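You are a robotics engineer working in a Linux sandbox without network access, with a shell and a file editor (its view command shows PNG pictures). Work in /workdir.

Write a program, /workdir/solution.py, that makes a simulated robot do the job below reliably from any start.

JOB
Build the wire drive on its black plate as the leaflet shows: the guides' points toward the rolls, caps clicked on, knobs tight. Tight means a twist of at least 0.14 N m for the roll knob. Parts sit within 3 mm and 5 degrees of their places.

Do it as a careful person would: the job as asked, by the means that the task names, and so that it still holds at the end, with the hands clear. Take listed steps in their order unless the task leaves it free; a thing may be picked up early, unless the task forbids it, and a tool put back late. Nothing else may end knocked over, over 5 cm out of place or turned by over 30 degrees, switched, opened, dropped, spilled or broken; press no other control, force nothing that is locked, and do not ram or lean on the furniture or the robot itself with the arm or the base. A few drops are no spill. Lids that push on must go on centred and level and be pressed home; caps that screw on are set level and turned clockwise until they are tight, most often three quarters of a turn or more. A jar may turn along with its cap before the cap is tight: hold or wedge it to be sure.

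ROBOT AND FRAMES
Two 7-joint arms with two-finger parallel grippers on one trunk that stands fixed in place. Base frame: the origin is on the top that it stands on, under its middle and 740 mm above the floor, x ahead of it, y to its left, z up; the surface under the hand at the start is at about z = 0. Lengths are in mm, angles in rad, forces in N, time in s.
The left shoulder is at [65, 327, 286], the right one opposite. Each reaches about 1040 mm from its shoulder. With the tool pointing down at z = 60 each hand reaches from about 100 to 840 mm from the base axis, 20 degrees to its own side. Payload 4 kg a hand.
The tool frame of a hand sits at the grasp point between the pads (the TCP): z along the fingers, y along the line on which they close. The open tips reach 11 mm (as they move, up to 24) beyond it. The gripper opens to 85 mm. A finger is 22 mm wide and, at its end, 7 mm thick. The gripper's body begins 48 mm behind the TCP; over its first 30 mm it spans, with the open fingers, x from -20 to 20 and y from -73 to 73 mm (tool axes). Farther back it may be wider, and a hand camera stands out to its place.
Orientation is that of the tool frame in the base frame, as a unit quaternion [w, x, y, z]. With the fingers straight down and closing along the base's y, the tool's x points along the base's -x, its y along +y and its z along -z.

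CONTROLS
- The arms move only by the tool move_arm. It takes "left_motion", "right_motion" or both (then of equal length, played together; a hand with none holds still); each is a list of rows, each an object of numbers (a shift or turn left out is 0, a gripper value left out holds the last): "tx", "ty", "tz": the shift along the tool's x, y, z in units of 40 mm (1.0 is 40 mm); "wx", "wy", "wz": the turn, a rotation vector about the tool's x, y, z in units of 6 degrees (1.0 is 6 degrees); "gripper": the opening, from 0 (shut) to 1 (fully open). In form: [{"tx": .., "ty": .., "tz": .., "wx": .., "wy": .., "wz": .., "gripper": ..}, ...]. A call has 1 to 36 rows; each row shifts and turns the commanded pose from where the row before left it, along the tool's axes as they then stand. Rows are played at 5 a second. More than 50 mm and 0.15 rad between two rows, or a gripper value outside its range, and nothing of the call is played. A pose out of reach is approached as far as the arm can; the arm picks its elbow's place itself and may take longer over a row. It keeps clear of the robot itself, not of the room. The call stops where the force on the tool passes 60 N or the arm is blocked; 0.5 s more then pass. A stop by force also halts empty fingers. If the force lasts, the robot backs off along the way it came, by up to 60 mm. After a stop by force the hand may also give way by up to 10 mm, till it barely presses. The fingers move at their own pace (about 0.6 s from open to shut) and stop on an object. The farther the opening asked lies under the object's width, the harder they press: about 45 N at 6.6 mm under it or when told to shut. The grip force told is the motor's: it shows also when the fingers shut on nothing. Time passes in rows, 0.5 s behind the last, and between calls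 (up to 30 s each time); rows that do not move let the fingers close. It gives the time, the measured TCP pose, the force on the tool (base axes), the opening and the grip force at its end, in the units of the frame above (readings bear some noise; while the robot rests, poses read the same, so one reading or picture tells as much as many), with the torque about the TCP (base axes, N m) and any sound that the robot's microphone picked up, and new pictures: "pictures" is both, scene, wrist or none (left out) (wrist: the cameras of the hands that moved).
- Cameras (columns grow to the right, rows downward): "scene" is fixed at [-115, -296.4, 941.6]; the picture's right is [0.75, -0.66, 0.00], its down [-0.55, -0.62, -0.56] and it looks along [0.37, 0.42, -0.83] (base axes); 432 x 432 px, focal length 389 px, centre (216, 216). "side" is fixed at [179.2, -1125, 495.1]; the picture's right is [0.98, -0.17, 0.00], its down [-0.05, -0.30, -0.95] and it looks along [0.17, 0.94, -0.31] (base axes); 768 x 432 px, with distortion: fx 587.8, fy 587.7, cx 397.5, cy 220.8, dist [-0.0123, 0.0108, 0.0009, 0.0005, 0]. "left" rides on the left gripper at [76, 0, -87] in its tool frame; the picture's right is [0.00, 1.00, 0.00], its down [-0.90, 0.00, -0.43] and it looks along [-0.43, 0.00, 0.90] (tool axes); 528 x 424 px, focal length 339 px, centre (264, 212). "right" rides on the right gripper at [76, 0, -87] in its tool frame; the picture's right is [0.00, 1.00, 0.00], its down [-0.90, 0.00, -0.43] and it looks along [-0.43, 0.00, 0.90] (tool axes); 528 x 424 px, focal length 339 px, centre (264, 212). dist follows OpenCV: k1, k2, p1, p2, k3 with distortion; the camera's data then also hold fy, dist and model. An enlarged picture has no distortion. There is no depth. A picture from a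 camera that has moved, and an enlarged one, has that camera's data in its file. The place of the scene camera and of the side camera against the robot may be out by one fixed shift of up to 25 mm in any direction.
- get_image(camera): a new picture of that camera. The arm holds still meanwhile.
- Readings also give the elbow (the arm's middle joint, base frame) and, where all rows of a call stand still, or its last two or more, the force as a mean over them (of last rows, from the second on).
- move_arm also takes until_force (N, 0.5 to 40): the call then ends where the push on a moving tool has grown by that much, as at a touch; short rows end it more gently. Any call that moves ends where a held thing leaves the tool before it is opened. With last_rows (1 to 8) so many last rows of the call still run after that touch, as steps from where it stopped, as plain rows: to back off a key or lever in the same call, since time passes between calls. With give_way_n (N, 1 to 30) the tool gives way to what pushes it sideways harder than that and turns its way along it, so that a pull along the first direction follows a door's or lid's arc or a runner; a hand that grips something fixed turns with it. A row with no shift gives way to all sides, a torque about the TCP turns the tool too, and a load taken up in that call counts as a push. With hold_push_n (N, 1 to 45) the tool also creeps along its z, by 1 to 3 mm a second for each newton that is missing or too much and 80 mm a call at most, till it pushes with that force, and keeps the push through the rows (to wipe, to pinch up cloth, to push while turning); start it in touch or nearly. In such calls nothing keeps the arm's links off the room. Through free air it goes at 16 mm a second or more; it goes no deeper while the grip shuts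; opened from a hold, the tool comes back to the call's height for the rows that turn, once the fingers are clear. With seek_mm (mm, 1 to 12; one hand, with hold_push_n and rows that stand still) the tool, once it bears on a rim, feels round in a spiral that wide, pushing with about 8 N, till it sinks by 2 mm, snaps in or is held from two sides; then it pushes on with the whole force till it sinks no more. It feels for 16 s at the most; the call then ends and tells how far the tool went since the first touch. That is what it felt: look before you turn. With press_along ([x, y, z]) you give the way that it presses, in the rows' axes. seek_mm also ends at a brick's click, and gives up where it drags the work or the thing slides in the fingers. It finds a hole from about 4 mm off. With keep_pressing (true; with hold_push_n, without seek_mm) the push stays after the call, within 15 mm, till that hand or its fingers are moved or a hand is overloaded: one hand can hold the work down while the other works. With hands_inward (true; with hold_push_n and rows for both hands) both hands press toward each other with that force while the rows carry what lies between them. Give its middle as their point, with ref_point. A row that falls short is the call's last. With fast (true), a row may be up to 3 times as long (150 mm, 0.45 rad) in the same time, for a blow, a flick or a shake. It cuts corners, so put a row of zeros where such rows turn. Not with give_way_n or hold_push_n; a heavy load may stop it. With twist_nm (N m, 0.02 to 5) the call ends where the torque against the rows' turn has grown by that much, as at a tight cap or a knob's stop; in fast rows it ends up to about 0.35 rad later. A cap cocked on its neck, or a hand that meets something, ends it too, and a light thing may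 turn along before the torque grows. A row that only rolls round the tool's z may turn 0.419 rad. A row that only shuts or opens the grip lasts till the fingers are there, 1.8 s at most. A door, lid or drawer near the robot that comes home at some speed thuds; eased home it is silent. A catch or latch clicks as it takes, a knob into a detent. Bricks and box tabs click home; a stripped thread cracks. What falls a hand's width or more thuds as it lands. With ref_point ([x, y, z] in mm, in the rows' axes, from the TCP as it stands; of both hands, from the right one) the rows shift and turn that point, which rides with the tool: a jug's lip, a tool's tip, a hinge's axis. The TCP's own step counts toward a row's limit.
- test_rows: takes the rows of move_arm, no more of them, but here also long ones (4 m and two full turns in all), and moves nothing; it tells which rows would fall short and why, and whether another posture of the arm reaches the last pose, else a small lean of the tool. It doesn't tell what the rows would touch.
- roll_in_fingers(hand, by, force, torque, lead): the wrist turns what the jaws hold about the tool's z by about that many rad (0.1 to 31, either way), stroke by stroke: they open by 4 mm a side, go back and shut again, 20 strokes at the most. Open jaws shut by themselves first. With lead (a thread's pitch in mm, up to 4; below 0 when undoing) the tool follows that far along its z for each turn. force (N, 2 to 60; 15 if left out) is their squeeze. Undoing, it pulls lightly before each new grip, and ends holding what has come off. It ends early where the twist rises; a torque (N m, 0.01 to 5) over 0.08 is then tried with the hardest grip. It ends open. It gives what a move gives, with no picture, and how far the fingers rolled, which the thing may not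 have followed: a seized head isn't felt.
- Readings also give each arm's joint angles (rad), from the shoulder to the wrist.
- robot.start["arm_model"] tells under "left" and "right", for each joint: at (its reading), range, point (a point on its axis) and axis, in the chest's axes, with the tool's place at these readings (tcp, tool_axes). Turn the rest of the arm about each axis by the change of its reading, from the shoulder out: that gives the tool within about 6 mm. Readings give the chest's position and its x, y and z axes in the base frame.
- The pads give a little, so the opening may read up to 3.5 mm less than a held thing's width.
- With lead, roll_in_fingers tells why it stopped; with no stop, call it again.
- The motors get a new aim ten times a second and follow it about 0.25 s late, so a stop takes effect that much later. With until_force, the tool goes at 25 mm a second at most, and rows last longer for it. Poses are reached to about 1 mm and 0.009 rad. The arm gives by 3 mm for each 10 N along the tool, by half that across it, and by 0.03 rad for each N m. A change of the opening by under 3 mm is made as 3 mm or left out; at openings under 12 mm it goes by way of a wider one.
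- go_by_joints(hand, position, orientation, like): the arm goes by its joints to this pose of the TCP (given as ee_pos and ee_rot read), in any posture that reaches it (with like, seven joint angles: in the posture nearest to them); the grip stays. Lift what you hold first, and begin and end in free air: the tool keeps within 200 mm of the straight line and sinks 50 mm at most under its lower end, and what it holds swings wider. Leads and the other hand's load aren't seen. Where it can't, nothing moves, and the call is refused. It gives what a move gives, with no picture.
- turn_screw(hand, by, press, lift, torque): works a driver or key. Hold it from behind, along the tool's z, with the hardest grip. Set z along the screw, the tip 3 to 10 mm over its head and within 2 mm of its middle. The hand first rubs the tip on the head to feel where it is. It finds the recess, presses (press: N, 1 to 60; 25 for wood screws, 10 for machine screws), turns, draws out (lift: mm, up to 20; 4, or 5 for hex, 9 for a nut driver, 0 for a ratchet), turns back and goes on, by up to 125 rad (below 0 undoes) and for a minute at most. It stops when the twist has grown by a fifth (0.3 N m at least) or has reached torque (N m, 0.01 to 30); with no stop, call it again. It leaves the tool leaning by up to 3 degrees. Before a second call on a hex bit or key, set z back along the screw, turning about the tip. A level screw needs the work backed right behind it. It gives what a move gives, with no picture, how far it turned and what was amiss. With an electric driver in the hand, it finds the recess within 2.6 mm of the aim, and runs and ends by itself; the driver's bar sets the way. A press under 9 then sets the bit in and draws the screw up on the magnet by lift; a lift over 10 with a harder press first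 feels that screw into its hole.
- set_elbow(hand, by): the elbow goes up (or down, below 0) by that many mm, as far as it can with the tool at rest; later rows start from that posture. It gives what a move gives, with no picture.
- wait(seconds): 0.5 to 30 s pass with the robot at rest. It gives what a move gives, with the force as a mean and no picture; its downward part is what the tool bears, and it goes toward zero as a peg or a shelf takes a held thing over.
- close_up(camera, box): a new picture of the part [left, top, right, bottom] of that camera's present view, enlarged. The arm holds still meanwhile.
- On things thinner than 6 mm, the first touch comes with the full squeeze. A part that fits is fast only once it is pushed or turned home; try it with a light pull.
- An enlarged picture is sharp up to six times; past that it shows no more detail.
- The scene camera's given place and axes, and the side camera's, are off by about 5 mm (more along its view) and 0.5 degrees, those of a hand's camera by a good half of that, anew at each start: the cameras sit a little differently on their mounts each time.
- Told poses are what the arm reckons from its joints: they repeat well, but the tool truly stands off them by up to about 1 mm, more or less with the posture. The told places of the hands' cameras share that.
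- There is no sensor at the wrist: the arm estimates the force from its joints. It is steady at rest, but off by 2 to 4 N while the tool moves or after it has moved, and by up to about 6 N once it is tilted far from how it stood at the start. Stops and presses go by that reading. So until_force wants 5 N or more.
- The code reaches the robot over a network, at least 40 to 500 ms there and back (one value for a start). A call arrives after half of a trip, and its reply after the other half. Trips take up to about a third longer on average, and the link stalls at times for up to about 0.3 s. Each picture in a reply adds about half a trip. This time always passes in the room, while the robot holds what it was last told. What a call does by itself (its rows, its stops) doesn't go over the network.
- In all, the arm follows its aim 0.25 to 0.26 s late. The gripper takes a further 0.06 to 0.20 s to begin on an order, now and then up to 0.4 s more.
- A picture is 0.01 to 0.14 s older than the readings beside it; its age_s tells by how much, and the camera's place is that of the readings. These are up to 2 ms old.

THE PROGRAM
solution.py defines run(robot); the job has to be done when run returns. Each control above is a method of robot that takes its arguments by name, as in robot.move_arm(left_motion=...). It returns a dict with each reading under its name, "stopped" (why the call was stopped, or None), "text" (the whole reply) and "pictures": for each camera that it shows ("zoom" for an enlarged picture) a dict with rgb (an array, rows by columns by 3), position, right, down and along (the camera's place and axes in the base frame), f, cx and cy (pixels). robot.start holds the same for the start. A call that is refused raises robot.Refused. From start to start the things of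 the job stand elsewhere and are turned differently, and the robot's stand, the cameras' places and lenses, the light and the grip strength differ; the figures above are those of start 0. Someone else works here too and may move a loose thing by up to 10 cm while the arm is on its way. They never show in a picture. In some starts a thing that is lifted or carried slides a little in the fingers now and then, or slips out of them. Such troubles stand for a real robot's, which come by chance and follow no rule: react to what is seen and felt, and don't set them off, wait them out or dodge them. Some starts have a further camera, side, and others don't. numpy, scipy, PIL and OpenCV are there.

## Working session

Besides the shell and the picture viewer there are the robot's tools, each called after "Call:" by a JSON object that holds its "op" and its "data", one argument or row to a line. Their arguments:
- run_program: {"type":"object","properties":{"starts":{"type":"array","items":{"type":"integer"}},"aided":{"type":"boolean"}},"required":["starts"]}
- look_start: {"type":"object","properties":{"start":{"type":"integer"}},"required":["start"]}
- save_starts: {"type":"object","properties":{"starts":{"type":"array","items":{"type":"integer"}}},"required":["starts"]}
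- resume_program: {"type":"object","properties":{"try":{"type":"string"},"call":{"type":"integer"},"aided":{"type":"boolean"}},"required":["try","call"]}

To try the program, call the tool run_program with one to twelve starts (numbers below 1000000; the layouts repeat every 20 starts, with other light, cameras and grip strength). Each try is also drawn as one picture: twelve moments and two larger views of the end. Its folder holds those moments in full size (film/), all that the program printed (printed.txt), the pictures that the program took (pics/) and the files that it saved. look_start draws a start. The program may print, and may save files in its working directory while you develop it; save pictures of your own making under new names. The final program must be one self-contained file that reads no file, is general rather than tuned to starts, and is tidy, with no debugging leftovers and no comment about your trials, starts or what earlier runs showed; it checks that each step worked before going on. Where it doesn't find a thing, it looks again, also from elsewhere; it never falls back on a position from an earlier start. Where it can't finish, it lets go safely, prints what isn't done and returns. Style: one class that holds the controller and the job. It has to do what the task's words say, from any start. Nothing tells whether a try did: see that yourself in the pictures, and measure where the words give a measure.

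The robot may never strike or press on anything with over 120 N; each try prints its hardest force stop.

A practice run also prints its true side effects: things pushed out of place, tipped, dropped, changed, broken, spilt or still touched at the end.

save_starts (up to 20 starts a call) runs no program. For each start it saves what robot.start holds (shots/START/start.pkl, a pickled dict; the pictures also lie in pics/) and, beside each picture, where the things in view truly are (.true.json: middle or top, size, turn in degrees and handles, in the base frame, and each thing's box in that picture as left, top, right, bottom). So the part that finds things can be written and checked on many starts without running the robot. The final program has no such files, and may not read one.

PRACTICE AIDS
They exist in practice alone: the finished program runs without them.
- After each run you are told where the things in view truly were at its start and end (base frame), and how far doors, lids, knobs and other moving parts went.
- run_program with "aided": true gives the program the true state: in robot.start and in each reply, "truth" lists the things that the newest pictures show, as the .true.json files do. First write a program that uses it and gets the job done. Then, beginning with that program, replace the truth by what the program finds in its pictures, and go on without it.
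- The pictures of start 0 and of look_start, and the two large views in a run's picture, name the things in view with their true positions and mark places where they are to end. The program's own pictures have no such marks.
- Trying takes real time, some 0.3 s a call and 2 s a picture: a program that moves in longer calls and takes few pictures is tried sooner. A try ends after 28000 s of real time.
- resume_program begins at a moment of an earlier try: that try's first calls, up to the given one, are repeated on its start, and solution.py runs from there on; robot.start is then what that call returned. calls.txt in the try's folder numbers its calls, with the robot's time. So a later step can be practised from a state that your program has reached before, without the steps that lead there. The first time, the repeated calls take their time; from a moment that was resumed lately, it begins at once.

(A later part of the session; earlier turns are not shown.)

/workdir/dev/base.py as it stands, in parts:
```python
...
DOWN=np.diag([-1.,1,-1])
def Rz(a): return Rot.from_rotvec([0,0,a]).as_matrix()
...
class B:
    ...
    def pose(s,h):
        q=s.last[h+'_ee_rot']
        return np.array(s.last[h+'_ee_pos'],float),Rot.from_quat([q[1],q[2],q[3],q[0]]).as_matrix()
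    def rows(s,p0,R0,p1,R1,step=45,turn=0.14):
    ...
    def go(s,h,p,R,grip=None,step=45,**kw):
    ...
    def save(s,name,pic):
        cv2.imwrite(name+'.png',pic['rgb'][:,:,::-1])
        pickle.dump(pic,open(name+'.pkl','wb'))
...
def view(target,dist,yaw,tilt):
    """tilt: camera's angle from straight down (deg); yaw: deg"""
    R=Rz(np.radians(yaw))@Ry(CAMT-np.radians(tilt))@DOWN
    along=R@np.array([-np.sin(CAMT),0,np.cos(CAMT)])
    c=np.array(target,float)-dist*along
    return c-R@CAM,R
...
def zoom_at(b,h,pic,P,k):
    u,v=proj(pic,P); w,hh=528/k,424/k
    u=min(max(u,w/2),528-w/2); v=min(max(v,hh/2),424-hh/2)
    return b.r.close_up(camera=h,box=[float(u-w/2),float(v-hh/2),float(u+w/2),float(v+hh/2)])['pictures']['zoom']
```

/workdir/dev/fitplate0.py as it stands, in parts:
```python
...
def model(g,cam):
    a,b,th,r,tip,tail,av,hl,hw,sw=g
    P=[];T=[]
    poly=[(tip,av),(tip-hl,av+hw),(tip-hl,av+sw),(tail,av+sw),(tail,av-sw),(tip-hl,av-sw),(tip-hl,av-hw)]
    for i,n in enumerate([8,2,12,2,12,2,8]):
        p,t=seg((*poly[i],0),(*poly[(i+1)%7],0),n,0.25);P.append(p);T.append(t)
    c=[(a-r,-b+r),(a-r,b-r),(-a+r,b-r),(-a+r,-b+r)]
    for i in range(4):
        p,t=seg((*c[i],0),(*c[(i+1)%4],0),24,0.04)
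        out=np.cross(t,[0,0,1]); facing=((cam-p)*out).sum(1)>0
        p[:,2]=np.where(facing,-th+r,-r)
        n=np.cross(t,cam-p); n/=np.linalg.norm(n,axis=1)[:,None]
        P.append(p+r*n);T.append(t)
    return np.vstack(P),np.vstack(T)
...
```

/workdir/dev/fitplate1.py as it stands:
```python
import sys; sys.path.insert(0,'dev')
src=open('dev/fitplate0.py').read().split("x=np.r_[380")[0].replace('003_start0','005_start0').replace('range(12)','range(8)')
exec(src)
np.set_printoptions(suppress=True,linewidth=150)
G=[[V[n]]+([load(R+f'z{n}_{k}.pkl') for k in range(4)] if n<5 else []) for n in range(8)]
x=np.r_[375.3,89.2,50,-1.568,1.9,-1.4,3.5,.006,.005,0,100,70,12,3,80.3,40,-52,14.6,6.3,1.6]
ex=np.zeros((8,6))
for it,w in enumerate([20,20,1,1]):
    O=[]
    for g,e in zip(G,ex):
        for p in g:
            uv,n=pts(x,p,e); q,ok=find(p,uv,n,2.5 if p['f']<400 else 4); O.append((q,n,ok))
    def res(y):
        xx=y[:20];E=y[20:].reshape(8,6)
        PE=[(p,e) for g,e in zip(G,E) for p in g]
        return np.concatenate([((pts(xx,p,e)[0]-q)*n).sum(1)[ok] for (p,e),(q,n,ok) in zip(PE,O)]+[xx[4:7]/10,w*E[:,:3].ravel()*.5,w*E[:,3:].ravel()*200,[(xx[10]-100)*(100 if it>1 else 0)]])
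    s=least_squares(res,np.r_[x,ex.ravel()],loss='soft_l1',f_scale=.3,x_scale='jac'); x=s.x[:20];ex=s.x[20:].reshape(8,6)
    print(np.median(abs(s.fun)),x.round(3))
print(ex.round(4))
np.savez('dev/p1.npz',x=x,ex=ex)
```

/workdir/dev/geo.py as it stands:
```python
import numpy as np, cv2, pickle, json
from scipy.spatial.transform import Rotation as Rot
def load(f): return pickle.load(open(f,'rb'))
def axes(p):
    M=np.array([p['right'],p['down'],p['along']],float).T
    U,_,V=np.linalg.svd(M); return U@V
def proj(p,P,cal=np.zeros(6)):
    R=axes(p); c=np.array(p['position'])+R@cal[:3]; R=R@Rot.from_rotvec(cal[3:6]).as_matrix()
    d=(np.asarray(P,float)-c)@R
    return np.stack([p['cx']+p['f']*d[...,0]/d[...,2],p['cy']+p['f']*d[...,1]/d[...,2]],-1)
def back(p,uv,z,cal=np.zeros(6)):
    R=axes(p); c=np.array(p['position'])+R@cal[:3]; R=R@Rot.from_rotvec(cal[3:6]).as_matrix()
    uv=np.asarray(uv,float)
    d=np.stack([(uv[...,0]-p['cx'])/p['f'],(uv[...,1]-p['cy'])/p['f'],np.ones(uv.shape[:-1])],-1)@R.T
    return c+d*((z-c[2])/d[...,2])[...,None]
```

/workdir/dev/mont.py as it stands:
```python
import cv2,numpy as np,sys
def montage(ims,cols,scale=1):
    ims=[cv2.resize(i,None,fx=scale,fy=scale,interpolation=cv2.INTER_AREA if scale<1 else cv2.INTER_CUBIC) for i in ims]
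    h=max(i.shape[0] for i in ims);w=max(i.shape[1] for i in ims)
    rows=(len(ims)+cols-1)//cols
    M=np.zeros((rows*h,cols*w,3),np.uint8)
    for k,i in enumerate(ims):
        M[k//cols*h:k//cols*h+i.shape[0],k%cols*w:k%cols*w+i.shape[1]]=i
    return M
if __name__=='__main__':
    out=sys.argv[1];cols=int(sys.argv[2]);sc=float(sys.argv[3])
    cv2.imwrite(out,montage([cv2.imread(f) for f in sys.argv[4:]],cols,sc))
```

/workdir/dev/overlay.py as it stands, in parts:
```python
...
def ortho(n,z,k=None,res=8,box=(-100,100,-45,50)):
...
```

View /workdir/dev/m1.png

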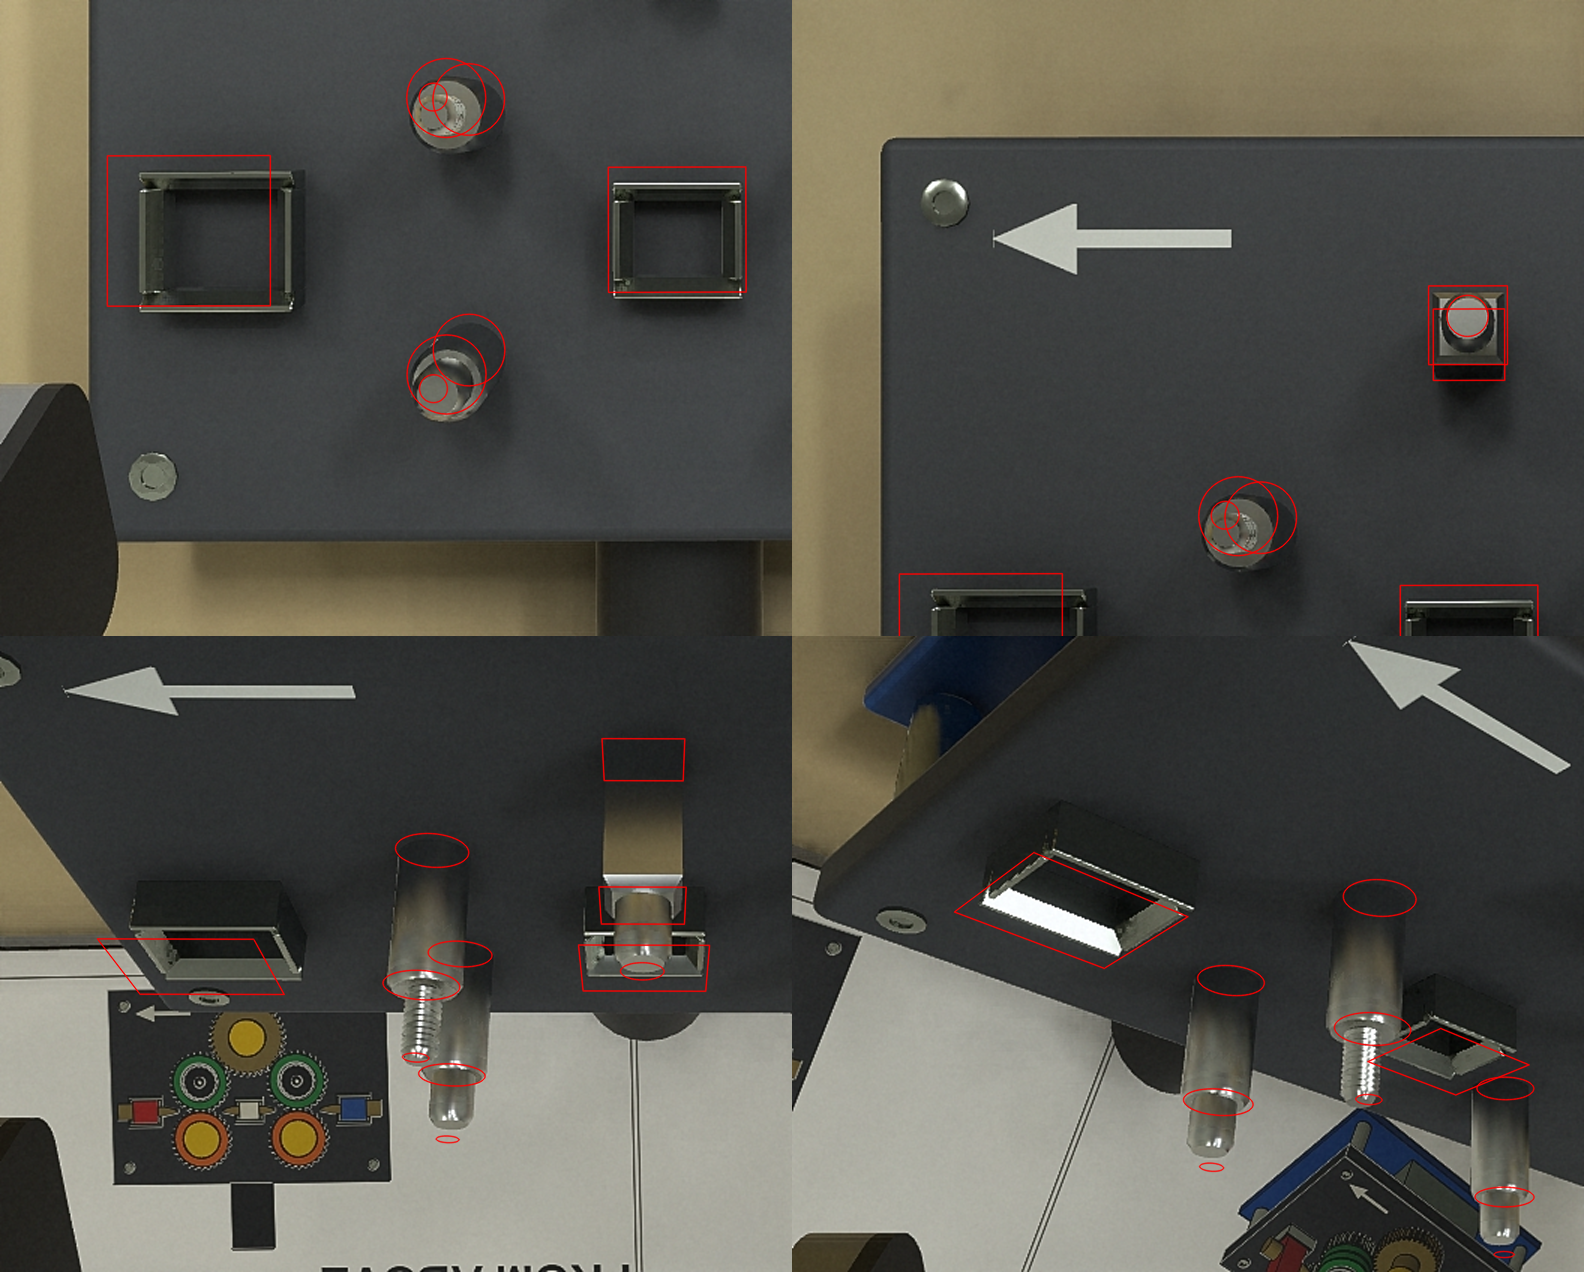

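```bash
cd /workdir; sed -e 's/a,b,th,r,tip/a,b,th,r,tip/' -e 's/p\[:,2\]=np.where(facing,-th+r,-r)/p[:,2]=np.where(facing,-th+RB,-r); rr=np.where(facing,RB,r)[:,None]; p+=out*(r-rr)/' -e 's/P.append(p+r\*n)/P.append(p+rr*n)/' dev/fitplate0.py > dev/fitplate0b.py
for rb in 0 1 2 3; do (echo "RB=$rb"; sed -e 's/fitplate0.py/fitplate0b.py/' -e "s/p1.npz/p1_$rb.npz/" -e 's/\[20,20,1,1\]/[20,1,1]/' -e 's/if it>1/if it>0/' -e 's/100,70,12,3,/100,70,10+RB*.6,2,/' -e "s/print(np.median/print(s.cost,np.median/" dev/fitplate1.py) > /tmp/f.py; python3 /tmp/f.py | sed -n 5,6p; done
```

```text
66.32368632098104 0.12381404201510439 [375.85   89.348  51.294  -1.569   1.954  -0.322   2.67    0.007   0.004   0.001 100.     69.917  10.768   3.411  80.361  39.979 -52.091  14.402
   6.182   1.555]
66.1223217640623 0.12271774965931258 [375.803  89.343  51.209  -1.569   1.962  -0.365   2.954   0.007   0.004   0.001 100.     69.933  11.247   3.599  80.299  39.953 -52.045  14.387
   6.175   1.553]
65.2258412916019 0.12316140019385488 [375.778  89.33   51.126  -1.569   1.977  -0.395   3.251   0.008   0.004   0.001 100.     69.948  11.743   3.8    80.227  39.92  -52.003  14.373
   6.168   1.55 ]
64.31160783025686 0.12231488310481028 [375.77   89.317  51.007  -1.569   1.97   -0.453   3.572   0.008   0.004   0.001 100.     69.963  12.237   4.002  80.154  39.891 -51.967  14.356
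   6.163   1.548]
```

```bash
cd /workdir; cat > /tmp/o.py <<'E'
import sys; sys.path.insert(0,'dev')
from overlay import *
def cell(n,u,v,z,h=7,res=16,circ=(2,3)):
    o=ortho(n,z,res=res,box=(u-h,u+h,v-h,v+h)); c=h*res
    o=np.clip(o*1.3,0,255).astype(np.uint8)
    cv2.line(o,(c,0),(c,2*c),(0,0,255),1);cv2.line(o,(0,c),(2*c,c),(0,0,255),1)
    for k in range(-h,h+1):
        cv2.line(o,(c+k*res,c-4),(c+k*res,c+4),(0,255,255),1);cv2.line(o,(c-4,c+k*res),(c+4,c+k*res),(0,255,255),1)
    return o
F=eval(sys.argv[1])
cv2.imwrite('dev/m1.png',montage([cell(n,*f) for f in F for n in range(5)],5))
E
python3 /tmp/o.py "[(34,-2.5,35),(-34,-2.5,35),(34,38.5,33),(-34,38.5,33),(0,-33.5,33),(0,-33.5,24)]"
```

```text
(no output)
```

View /workdir/dev/m1.png

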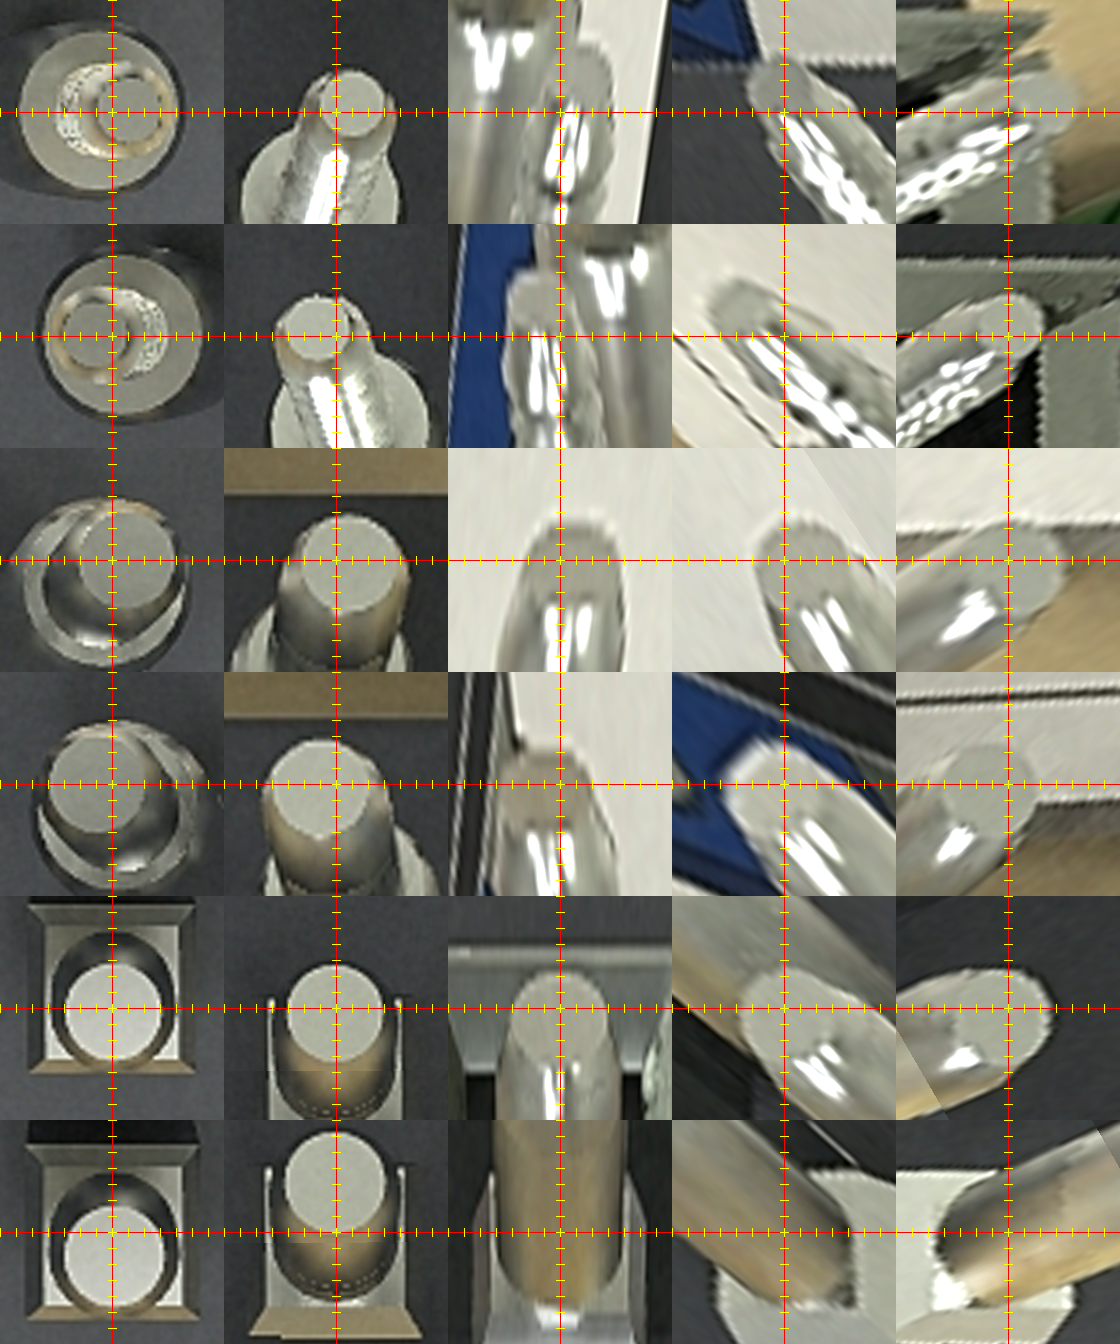

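```bash
cd /workdir; cat > /tmp/o2.py <<'E'
import sys; sys.path.insert(0,'dev')
from overlay import *
from scipy.ndimage import map_coordinates
def cell(n,u,v,z,h=16,res=10):
    o=ortho(n,z,res=res,box=(u-h,u+h,v-h,v+h)); c=h*res
    o=np.clip(o*1.6,0,255).astype(np.uint8)
    cv2.line(o,(c,0),(c,2*c),(0,0,255),1);cv2.line(o,(0,c),(2*c,c),(0,0,255),1)
    for k in range(-h,h+1):
        L=6 if k%5==0 else 2
        cv2.line(o,(c+k*res,c-L),(c+k*res,c+L),(0,255,255),1);cv2.line(o,(c-L,c+k*res),(c+L,c+k*res),(0,255,255),1)
    return o
F=[(75,18.2,9.7),(0,18.2,9.7),(-75,18.2,9.7)]
cv2.imwrite('dev/m1.png',montage([cell(n,*f) for f in F for n in range(5)],5))
# tips by circle fit in rectified views
for name,u,v,z,r in [('F+',35,-2,35.7,2),('F-',-35,-2,35.7,2),('B+',35,38.4,32.7,3),('B-',-35,38.4,32.7,3),('D',0,-33.7,32.7,3)]:
    out=[]
    for n in range(2):
        o=ortho(n,z,res=20,box=(u-5,u+5,v-5,v+5)).astype(float).mean(2)
        a=np.linspace(0,2*np.pi,60,endpoint=False);best=None
        for du in np.arange(-.8,.81,.05):
            for dv in np.arange(-.8,.81,.05):
                f=lambda rr:map_coordinates(o,[99.5-20*(dv+rr*np.sin(a)),99.5+20*(du+rr*np.cos(a))],order=1)
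                s=np.sqrt(abs(f(r-.15)-f(r+.15))).sum()
                if best is None or s>best[0]: best=(s,u+du,v+dv)
        out.append(np.round(best[1:],2))
    print(name,out)
E
python3 /tmp/o2.py
```

```text
F+ [array([35.05, -2.4 ]), array([34.9, -2.4])]
F- [array([-34.95,  -2.4 ]), array([-35.05,  -2.4 ])]
B+ [array([35. , 38.5]), array([34.9 , 38.55])]
B- [array([-35. ,  38.5]), array([-35.  ,  38.55])]
D [array([  0.1, -33.8]), array([ -0.05, -33.7 ])]
```

View /workdir/dev/m1.png

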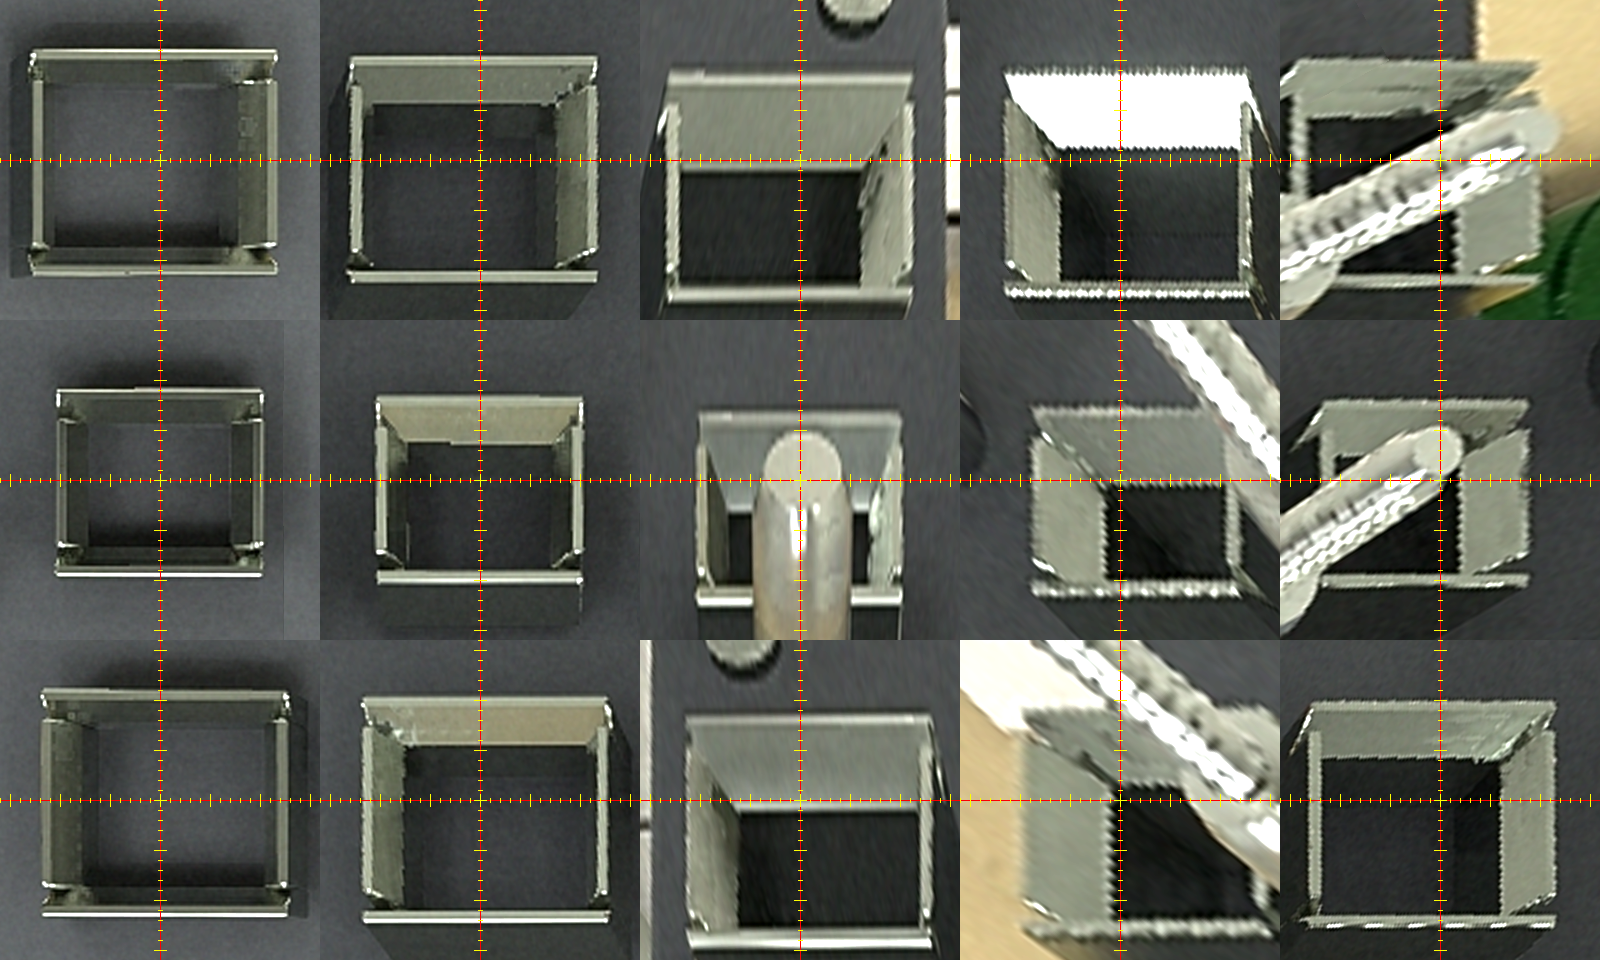

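```bash
cd /workdir; python3 - <<'E'
import json,numpy as np
for s in range(20):
    t=json.load(open(f'shots/{s}/pics/000_scene.true.json'))['things']
    o=[]
    for x in t:
        c=np.array(x['centre'][:2]);l=np.hypot(*(c-[60,330]));r=np.hypot(*(c-[60,-330]));p=np.hypot(*c)
        if not(255<l<690 or 255<r<690) or min(l,r)<150 or p<130: o.append(f"{x['name'][:7]}{tuple(int(a) for a in c)} l{l:.0f} r{r:.0f} p{p:.0f}")
    P=np.array([x['centre'][:2] for x in t]);S=np.array([x['size'][0]/2 for x in t]);D=np.linalg.norm(P[:,None]-P,axis=2)-S-S[:,None]+np.eye(len(P))*999
    print(s,'gap %.0f'%D.min(),o)
E
cat dev/base.py > solution.py; cat >> solution.py <<'E'
def run(robot):
    b=B(robot)
    S=np.array([300,200,170.])
    b.go('left',S,Rz(np.radians(0))@DOWN)
    p,Rv=view(S+[0,0,100],450,40,80)
    b.go('right',p,Rv); robot.wait(seconds=.5)
    for k,(yaw,g) in enumerate([(130,85),(40,85),(40,30),(220,0),(-40,50)]):
        b.go('left',S,Rz(np.radians(yaw))@DOWN,grip=g); r=robot.wait(seconds=1)
        pic=robot.get_image(camera='right')['pictures']['right']
        z=zoom_at(b,'right',pic,S+[0,0,100],1.6); z['other']=(r['left_ee_pos'],r['left_ee_rot'],r['left_width']); b.save(f'h{k}',z)
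        z=zoom_at(b,'right',pic,S+[0,0,20],4); z['other']=(r['left_ee_pos'],r['left_ee_rot'],r['left_width']); b.save(f'f{k}',z)
    b.go('left',[350,500,350],DOWN)
    b.go('right',[330,-100,300],DOWN)
    for k,(yaw,tilt,d) in enumerate([(-200,70,380),(-150,20,420)]):
        p,Rv=view([20,0,60],d,yaw,tilt)
        print(robot.test_rows(right_motion=b.rows(*b.pose('right'),p,Rv,4000,7))['text'])
        b.go('right',p,Rv); robot.wait(seconds=.5)
        b.save(f'pole{k}',robot.get_image(camera='right')['pictures']['right'])
E
```

```text
0 gap 34 ['plain f(139, -216) l552 r139 p257']
1 gap 26 ['roll ge(156, 290) l104 r627 p329', 'grooved(198, -281) l626 r146 p344', 'inlet w(220, 402) l175 r749 p458']
2 gap 30 ['grooved(204, -322) l668 r144 p381', 'axle ca(249, -388) l742 r198 p461']
3 gap 33 ['drive g(282, 385) l229 r749 p477', 'inlet w(168, 235) l144 r575 p289']
4 gap 25 ['roll ge(154, 302) l98 r639 p339', 'axle ca(258, -344) l702 r198 p430']
5 gap 25 ['roll ge(123, -38) l373 r299 p129', 'roll ge(227, 401) l181 r750 p461']
6 gap 31 ['roll ge(142, 373) l93 r708 p399', 'grooved(294, -361) l730 r236 p466', 'roll ge(110, 58) l277 r391 p124', 'roll ge(259, 402) l212 r759 p478']
7 gap 27 ['roll ge(190, 422) l159 r763 p463', 'plain f(114, 38) l297 r372 p120', 'roll ge(248, 334) l188 r690 p416', 'middle (183, 348) l124 r689 p393', 'roll kn(88, -56) l387 r275 p104']
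8 gap 21 ['outlet (160, 391) l117 r728 p422']
9 gap 31 ['outlet (148, 345) l89 r681 p375', 'axle ca(205, -386) l731 r155 p437']
10 gap 25 ['grooved(233, -432) l781 r201 p491', 'plain f(52, -110) l440 r220 p122', 'middle (233, 367) l177 r718 p435']
11 gap 22 ['plain f(283, -368) l733 r226 p464', 'outlet (91, 198) l136 r529 p218']
12 gap 29 ['plain f(132, -237) l572 r118 p271', 'plain f(186, -392) l733 r140 p434']
13 gap 30 ['plain f(166, -252) l592 r132 p302']
14 gap 24 ['grooved(116, -230) l563 r115 p258', 'roll ge(107, 7) l326 r340 p107', 'plain f(283, -370) l735 r227 p466', 'middle (27, 106) l226 r437 p109']
15 gap 27 ['grooved(189, -299) l642 r133 p354', 'axle ca(213, -425) l770 r180 p475']
16 gap 31 ['inlet w(280, 421) l238 r783 p506', 'axle ca(220, -376) l724 r166 p436']
17 gap 40 ['roll ge(156, 326) l96 r663 p361', 'plain f(157, -448) l784 r153 p475', 'outlet (291, 377) l236 r744 p476']
18 gap 28 ['grooved(154, -268) l605 r113 p309', 'roll ge(137, 224) l131 r559 p263', 'roll kn(148, -402) l737 r114 p428']
19 gap 13 ['plain f(81, -82) l413 r249 p115', 'outlet (99, 188) l147 r519 p212', 'roll kn(153, -387) l723 r109 p416', 'axle ca(104, -204) l536 r133 p229', 'axle ca(302, -409) l778 r255 p508']
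```

Call:
{"op": "run_program", "data": {
  "starts": [0]
}}

```text
start 0: the program ran to its end; ended at 52 s after 38 calls; force stops 0; side effects: none; picture: runs/006_start0/film.png
truly, at the start (base frame, mm): drive gear middle [203.0, 44.0, 12.0], turned 70.0 degrees; roll gear middle [382.0, 409.0, 12.0], turned -43.0 degrees; grooved feed roll middle [422.0, -119.0, 7.0], turned 32.0 degrees; roll gear middle [280.0, 545.0, 12.0], turned 132.0 degrees; grooved feed roll middle [114.0, -76.0, 7.0], turned -138.0 degrees; roll gear middle [153.0, 138.0, 12.0], turned 49.0 degrees; plain feed roll middle [552.0, -204.0, 7.0], turned 137.0 degrees; roll gear middle [456.0, 219.0, 12.0], turned 84.0 degrees; plain feed roll middle [139.0, -216.0, 7.0], turned 78.0 degrees; inlet wire guide middle [276.0, 319.0, 21.0], turned 89.0 degrees; middle wire guide middle [555.0, 386.0, 21.0], turned 71.0 degrees; outlet wire guide middle [229.0, 142.0, 21.0], turned -172.0 degrees; roll knob middle [290.0, -129.0, 14.0], turned -48.0 degrees; roll knob middle [410.0, -314.0, 14.0], turned 60.0 degrees; axle cap middle [353.0, -86.0, 8.0], turned -173.0 degrees; axle cap middle [189.0, -41.0, 8.0], turned -24.0 degrees
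truly, at the end (base frame, mm): drive gear middle [203.0, 44.0, 12.0], turned 70.0 degrees; roll gear middle [382.0, 409.0, 12.0], turned -43.0 degrees; grooved feed roll middle [422.0, -119.0, 7.0], turned 32.0 degrees; roll gear middle [280.0, 545.0, 12.0], turned 132.0 degrees; grooved feed roll middle [114.0, -76.0, 7.0], turned -138.0 degrees; roll gear middle [153.0, 138.0, 12.0], turned 49.0 degrees; plain feed roll middle [552.0, -204.0, 7.0], turned 137.0 degrees; roll gear middle [456.0, 219.0, 12.0], turned 84.0 degrees; plain feed roll middle [139.0, -216.0, 7.0], turned 78.0 degrees; inlet wire guide middle [276.0, 319.0, 21.0], turned 89.0 degrees; middle wire guide middle [555.0, 386.0, 21.0], turned 71.0 degrees; outlet wire guide middle [229.0, 142.0, 21.0], turned -172.0 degrees; roll knob middle [290.0, -129.0, 14.0], turned -48.0 degrees; roll knob middle [410.0, -314.0, 14.0], turned 60.0 degrees; axle cap middle [353.0, -86.0, 8.0], turned -173.0 degrees; axle cap middle [189.0, -41.0, 8.0], turned -24.0 degrees
right hand would fall short: row 1 (row 1: joint 6, 7 at its end (1 is at the shoulder); short by 32.0 mm and 0.611 rad; another posture of the arm reaches the last pose)
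right hand would fall short: row 1 (row 1: joint 6, 7 at its end (1 is at the shoulder); short by 257.0 mm and 1.658 rad; another posture of the arm reaches the last pose)
```

```bash
cd /workdir; R=runs/006_start0; python3 dev/mont.py dev/m1.png 4 0.8 $R/h{0,1,3,4}.png $R/f{0,1,2,3}.png $R/pole{0,1}.png runs/004_start0/p7_a.png
```

```text
(no output)
```

View /workdir/dev/m1.png

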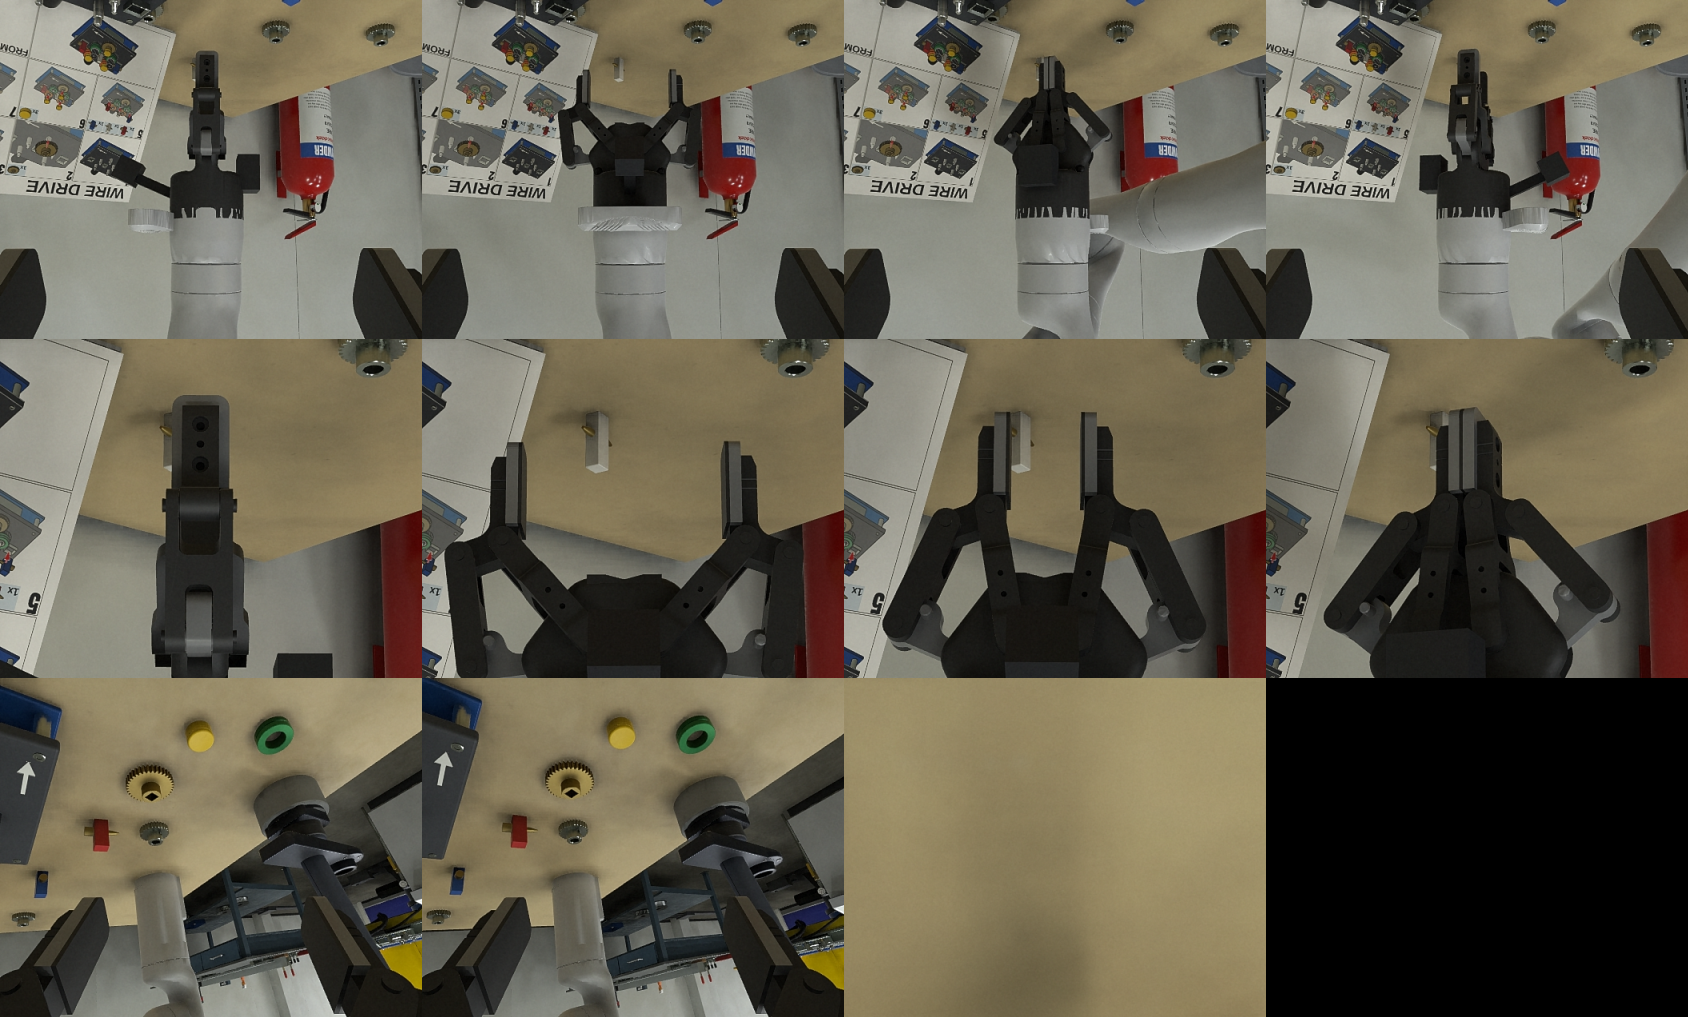

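```bash
cd /workdir; cat dev/base.py > solution.py; cat >> solution.py <<'E'
def run(robot):
    b=B(robot); h='right'
    T=robot.start['truth']
    def find(name,k=0): return [t for t in T if t['name']==name][k]
    O=np.array([375.5,89.3,50]); 
    def W(u,v,z): return O+[v,-u,z]
    cmd=[*b.pose(h)]
    def show(tag,r):
        b.last=r
        known=('stopped','text','t','truth','pictures','chest position','chest axes')
        print(tag,r['t'],r[h+'_ee_pos'],r[h+'_wrist_force'],r[h+'_torque'],r[h+'_width'],r[h+'_grip_force'],'|',r['stopped'],{k:v for k,v in r.items() if k not in known and not k.startswith('left') and not k.startswith('right')})
        return r
    def go(tag,p,R=DOWN,**kw):
        r=b.go(h,p,R,**kw)
        return show(tag,r) if tag else r
    def exact(p,R=DOWN):
        go('',p,R); show('exact',robot.go_by_joints(hand=h,position=list(map(float,p)),orientation=[float(x) for x in np.roll(Rot.from_matrix(R).as_quat(),1)],like=b.last[h+'_joint angles']))
    def down(tag,d,n=None,**kw):
        n=n or int(np.ceil(abs(d)/3))
        return show(tag,robot.move_arm(right_motion=[{'tz':d/n/40}]*n,**kw))
    def pick(t,z,w,R=DOWN):
        c=t['centre']
        go('',[c[0],c[1],150],R,grip=w); exact([c[0],c[1],z+30],R)
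        pic=robot.get_image(camera=h)['pictures'][h]; b.save('a_'+t['name'],zoom_at(b,h,pic,c,3.5))
        down('down',30,1)
        show('grip',robot.move_arm(right_motion=[{'gripper':0}]))
        go('',[c[0],c[1],150],R)
    def snap(name):
        pic=robot.get_image(camera=h)['pictures'][h]; b.save(name,zoom_at(b,h,pic,np.array(b.last[h+'_ee_pos'])+[0,0,-25],2.5))
    b.go('left',[300,450,330],DOWN)
    # cap
    pick(find('axle cap',0),27.5,45)
    go('',W(35,38.5,100)); exact(W(35,38.5,33+27.5+4)); snap('cap0')
    down('touch',16,until_force=6)
    for i in range(9): down('push',1.5,1)
    snap('cap1')
    for i in range(6): down('pull',-2,1)
    show('open',robot.move_arm(right_motion=[{'gripper':.5}])); go('',W(35,38.5,100))
    # knob
    pick(find('roll knob',1),41,45)
    go('',W(35,-2.5,110)); exact(W(35,-2.5,36+41+4)); snap('knob0')
    down('touch',16,until_force=6)
    show('press',robot.move_arm(right_motion=[{}]*5,hold_push_n=6))
    snap('knob1')
    for i in range(5):
        r=show('roll',robot.roll_in_fingers(hand=h,by=3.0,force=15,torque=0.18,lead=1.0))
        snap(f'knob{i+2}')
    print(r['text'])
E
```

```text
(no output)
```

Call:
{"op": "run_program", "data": {
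  "starts": [0],
  "aided": true
}}

```text
start 0: the program ran to its end; ended at 144 s after 66 calls; force stops 0; side effects: none; picture: runs/007_start0/film.png
truly, at the start (base frame, mm): drive gear middle [203.0, 44.0, 12.0], turned 70.0 degrees; roll gear middle [382.0, 409.0, 12.0], turned -43.0 degrees; grooved feed roll middle [422.0, -119.0, 7.0], turned 32.0 degrees; roll gear middle [280.0, 545.0, 12.0], turned 132.0 degrees; grooved feed roll middle [114.0, -76.0, 7.0], turned -138.0 degrees; roll gear middle [153.0, 138.0, 12.0], turned 49.0 degrees; plain feed roll middle [552.0, -204.0, 7.0], turned 137.0 degrees; roll gear middle [456.0, 219.0, 12.0], turned 84.0 degrees; plain feed roll middle [139.0, -216.0, 7.0], turned 78.0 degrees; inlet wire guide middle [276.0, 319.0, 21.0], turned 89.0 degrees; middle wire guide middle [555.0, 386.0, 21.0], turned 71.0 degrees; outlet wire guide middle [229.0, 142.0, 21.0], turned -172.0 degrees; roll knob middle [290.0, -129.0, 14.0], turned -48.0 degrees; roll knob middle [410.0, -314.0, 14.0], turned 60.0 degrees; axle cap middle [353.0, -86.0, 8.0], turned -173.0 degrees; axle cap middle [189.0, -41.0, 8.0], turned -24.0 degrees
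truly, at the end (base frame, mm): drive gear middle [203.0, 44.0, 12.0], turned 70.0 degrees; roll gear middle [382.0, 409.0, 12.0], turned -43.0 degrees; grooved feed roll middle [422.0, -119.0, 7.0], turned 32.0 degrees; roll gear middle [280.0, 545.0, 12.0], turned 132.0 degrees; grooved feed roll middle [114.0, -76.0, 7.0], turned -138.0 degrees; roll gear middle [153.0, 138.0, 12.0], turned 49.0 degrees; plain feed roll middle [552.0, -204.0, 7.0], turned 137.0 degrees; roll gear middle [456.0, 219.0, 12.0], turned 84.0 degrees; plain feed roll middle [139.0, -216.0, 7.0], turned 78.0 degrees; inlet wire guide middle [276.0, 319.0, 21.0], turned 89.0 degrees; middle wire guide middle [555.0, 386.0, 21.0], turned 71.0 degrees; outlet wire guide middle [229.0, 142.0, 21.0], turned -172.0 degrees; roll knob middle [290.0, -129.0, 14.0], turned -48.0 degrees; roll knob middle [373.0, 55.0, 92.0], turned -78.0 degrees; axle cap middle [414.0, 55.0, 82.0], turned -173.0 degrees; axle cap middle [189.0, -41.0, 8.0], turned -24.0 degrees
.4] [-0.38, -0.09, 0.02] 26.9 44.9 | None {}
pull 31.3 [413.9, 55.1, 101.5] [-0.4, 2.9, 1.6] [-0.35, -0.16, -0.03] 26.9 44.6 | None {}
open 32.6 [413.8, 54.4, 101.3] [0.1, 0.9, -0.8] [-0.04, 0.05, -0.04] 42.9 0.1 | None {}
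exact 40.1 [409.7, -314.5, 71.2] [1.2, 1.1, 0.2] [-0.08, 0.19, -0.11] 45.6 0.0 | None {}
down 41.8 [410.2, -314.0, 41.1] [0.2, 1.2, 0.2] [-0.08, 0.06, -0.13] 45.6 0.0 | None {}
grip 43.2 [410.1, -314.0, 41.0] [0.4, 1.2, 0.3] [-0.06, 0.07, -0.11] 25.0 45.2 | None {}
exact 49.0 [372.8, 53.9, 130.7] [0.7, 0.0, -0.3] [0.06, 0.11, 0.01] 25.0 45.5 | None {}
touch 51.8 [373.7, 55.0, 121.5] [3.1, 2.2, 0.4] [-0.04, 0.13, -0.07] 25.0 45.2 | stopped in row 6 (right hand): the force on the tool changed by as much as was asked; the commanded pose now lies on the row's line, as far along as the tool got {'stopped in row 6 (right hand)': "the force on the tool changed by as much as was asked; the commanded pose now lies on the row's line, as far along as the tool got"}
press 53.6 [373.7, 55.0, 121.5] [2.2, 0.9, 5.5] [-0.08, 0.18, -0.08] 25.0 45.0 | None {}
roll 63.4 [372.2, 54.3, 118.0] [1.2, -0.3, -0.1] [0.14, 0.17, -0.04] 37.4 0.0 | None {'fingers rolled': 3.002, 'strokes': 2}
roll 81.8 [373.5, 55.0, 117.8] [0.2, 0.6, -1.5] [-0.01, 0.12, -0.09] 37.4 0.2 | None {'fingers rolled': 3.002, 'strokes': 3}
roll 100.3 [373.6, 55.2, 117.4] [-0.2, 0.8, -0.4] [-0.01, -0.05, -0.06] 37.4 0.1 | None {'fingers rolled': 3.002, 'strokes': 3}
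roll 118.2 [373.6, 55.0, 117.1] [1.3, 1.6, -0.1] [-0.17, 0.12, -0.11] 37.4 0.1 | None {'fingers rolled': 3.002, 'strokes': 2}
roll 143.3 [373.3, 54.8, 117.1] [0.8, 2.1, -0.2] [-0.28, 0.14, -0.08] 37.4 0.1 | None {'fingers rolled': 3.002, 'strokes': 3}
t: 143.3
left_ee_pos: [299.9, 449.6, 330.2]
left_ee_rot: [0.001, 0.001, 1.0, 0.0]
left_wrist_force: [2.2, -0.2, -0.1]
left_mean force: [2.15, -0.15, -0.13]
left_torque: [-0.06, 0.1, -0.2]
left_width: 85.0
left_grip_force: 0.0
left_joint angles: [1.587, -0.881, 0.902, 1.895, 0.679, 1.822, 2.431]
left_elbow: [72.8, 651.0, 557.0]
right_ee_pos: [373.3, 54.8, 117.1]
right_ee_rot: [0.0, -0.344, 0.939, 0.004]
right_wrist_force: [0.8, 2.1, -0.2]
right_mean force: [0.77, 2.01, -0.14]
right_torque: [-0.28, 0.14, -0.08]
right_width: 37.4
right_grip_force: 0.1
right_joint angles: [1.353, 0.738, 0.78, 1.634, -0.597, 1.019, -2.819]
right_elbow: [128.9, -51.9, 593.8]
chest position: [0.0, -0.1, 285.5]
chest axes: [[1.0, 0.0, 0.0], [0.0, 1.0, 0.0], [0.0, 0.0, 1.0]]
fingers rolled: 3.002
strokes: 3
```

```bash
cd /workdir; R=runs/007_start0; head -22 $R/printed.txt | cut -c1-210;  python3 dev/mont.py dev/m1.png 4 0.8 "$R/a_roll knob.png" $R/cap{0,1}.png $R/knob{0,1,2,4,6}.png
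```

```text
exact 5.4 [353.1, -85.5, 57.1] [-0.7, 0.6, -0.3] [-0.15, -0.01, -0.04] 45.2 0.0 | None {}
down 7.0 [352.6, -86.2, 27.0] [-0.6, 0.8, 0.0] [0.07, -0.15, -0.1] 45.2 0.1 | None {}
grip 8.4 [352.6, -86.3, 27.3] [-0.5, 0.9, -0.3] [0.08, -0.15, -0.12] 26.9 44.6 | None {}
exact 13.5 [413.9, 54.5, 114.3] [0.8, 1.1, -0.4] [-0.16, 0.11, -0.05] 26.9 44.4 | None {}
touch 16.4 [414.1, 54.6, 102.7] [0.7, 0.9, 1.1] [-0.09, 0.11, -0.05] 26.9 45.3 | stopped in row 6 (right hand): the force on the tool changed by as much as was asked; the commanded pose now lies on the row's li
push 17.4 [414.3, 54.8, 102.7] [0.6, 0.9, 2.9] [-0.08, 0.06, -0.05] 26.9 44.7 | None {}
push 18.3 [414.2, 54.7, 102.6] [0.8, 0.9, 6.2] [-0.08, 0.06, -0.05] 26.9 44.9 | None {}
push 19.2 [414.4, 55.0, 102.5] [-0.3, -0.3, 8.3] [-0.1, 0.1, -0.03] 26.9 44.6 | None {}
push 20.1 [413.8, 55.0, 101.6] [-1.3, -0.5, 11.0] [-0.19, -0.01, -0.03] 26.9 45.0 | None {'heard': 'snap'}
push 21.1 [413.8, 55.0, 101.6] [-2.8, -0.6, 12.0] [-0.2, 0.0, -0.03] 26.9 44.7 | None {}
push 22.0 [413.8, 55.0, 101.6] [-3.7, -1.7, 15.5] [-0.22, 0.01, -0.05] 26.9 44.8 | None {}
push 22.9 [413.8, 55.0, 101.6] [-4.1, -2.2, 17.2] [-0.22, 0.02, -0.05] 26.9 44.6 | None {}
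push 23.9 [413.7, 55.0, 101.5] [-5.0, -3.3, 20.9] [-0.25, 0.05, -0.04] 26.9 44.9 | None {}
push 24.8 [413.7, 55.0, 101.5] [-5.4, -3.8, 22.8] [-0.28, 0.06, -0.04] 26.9 44.9 | None {}
pull 26.5 [413.7, 55.0, 101.5] [-5.0, -3.2, 21.1] [-0.31, 0.03, -0.02] 26.9 44.5 | None {}
pull 27.4 [413.7, 55.0, 101.5] [-4.0, -1.7, 17.1] [-0.35, -0.01, -0.05] 26.9 44.7 | None {}
pull 28.4 [413.7, 55.1, 101.5] [-3.1, -0.8, 13.9] [-0.39, -0.04, 0.01] 26.9 44.8 | None {}
pull 29.3 [413.8, 55.1, 101.5] [-2.3, 0.3, 10.2] [-0.38, -0.07, 0.01] 26.9 44.9 | None {}
pull 30.2 [413.8, 55.1, 101.5] [-1.3, 1.5, 6.4] [-0.38, -0.09, 0.02] 26.9 44.9 | None {}
pull 31.3 [413.9, 55.1, 101.5] [-0.4, 2.9, 1.6] [-0.35, -0.16, -0.03] 26.9 44.6 | None {}
open 32.6 [413.8, 54.4, 101.3] [0.1, 0.9, -0.8] [-0.04, 0.05, -0.04] 42.9 0.1 | None {}
exact 40.1 [409.7, -314.5, 71.2] [1.2, 1.1, 0.2] [-0.08, 0.19, -0.11] 45.6 0.0 | None {}
```

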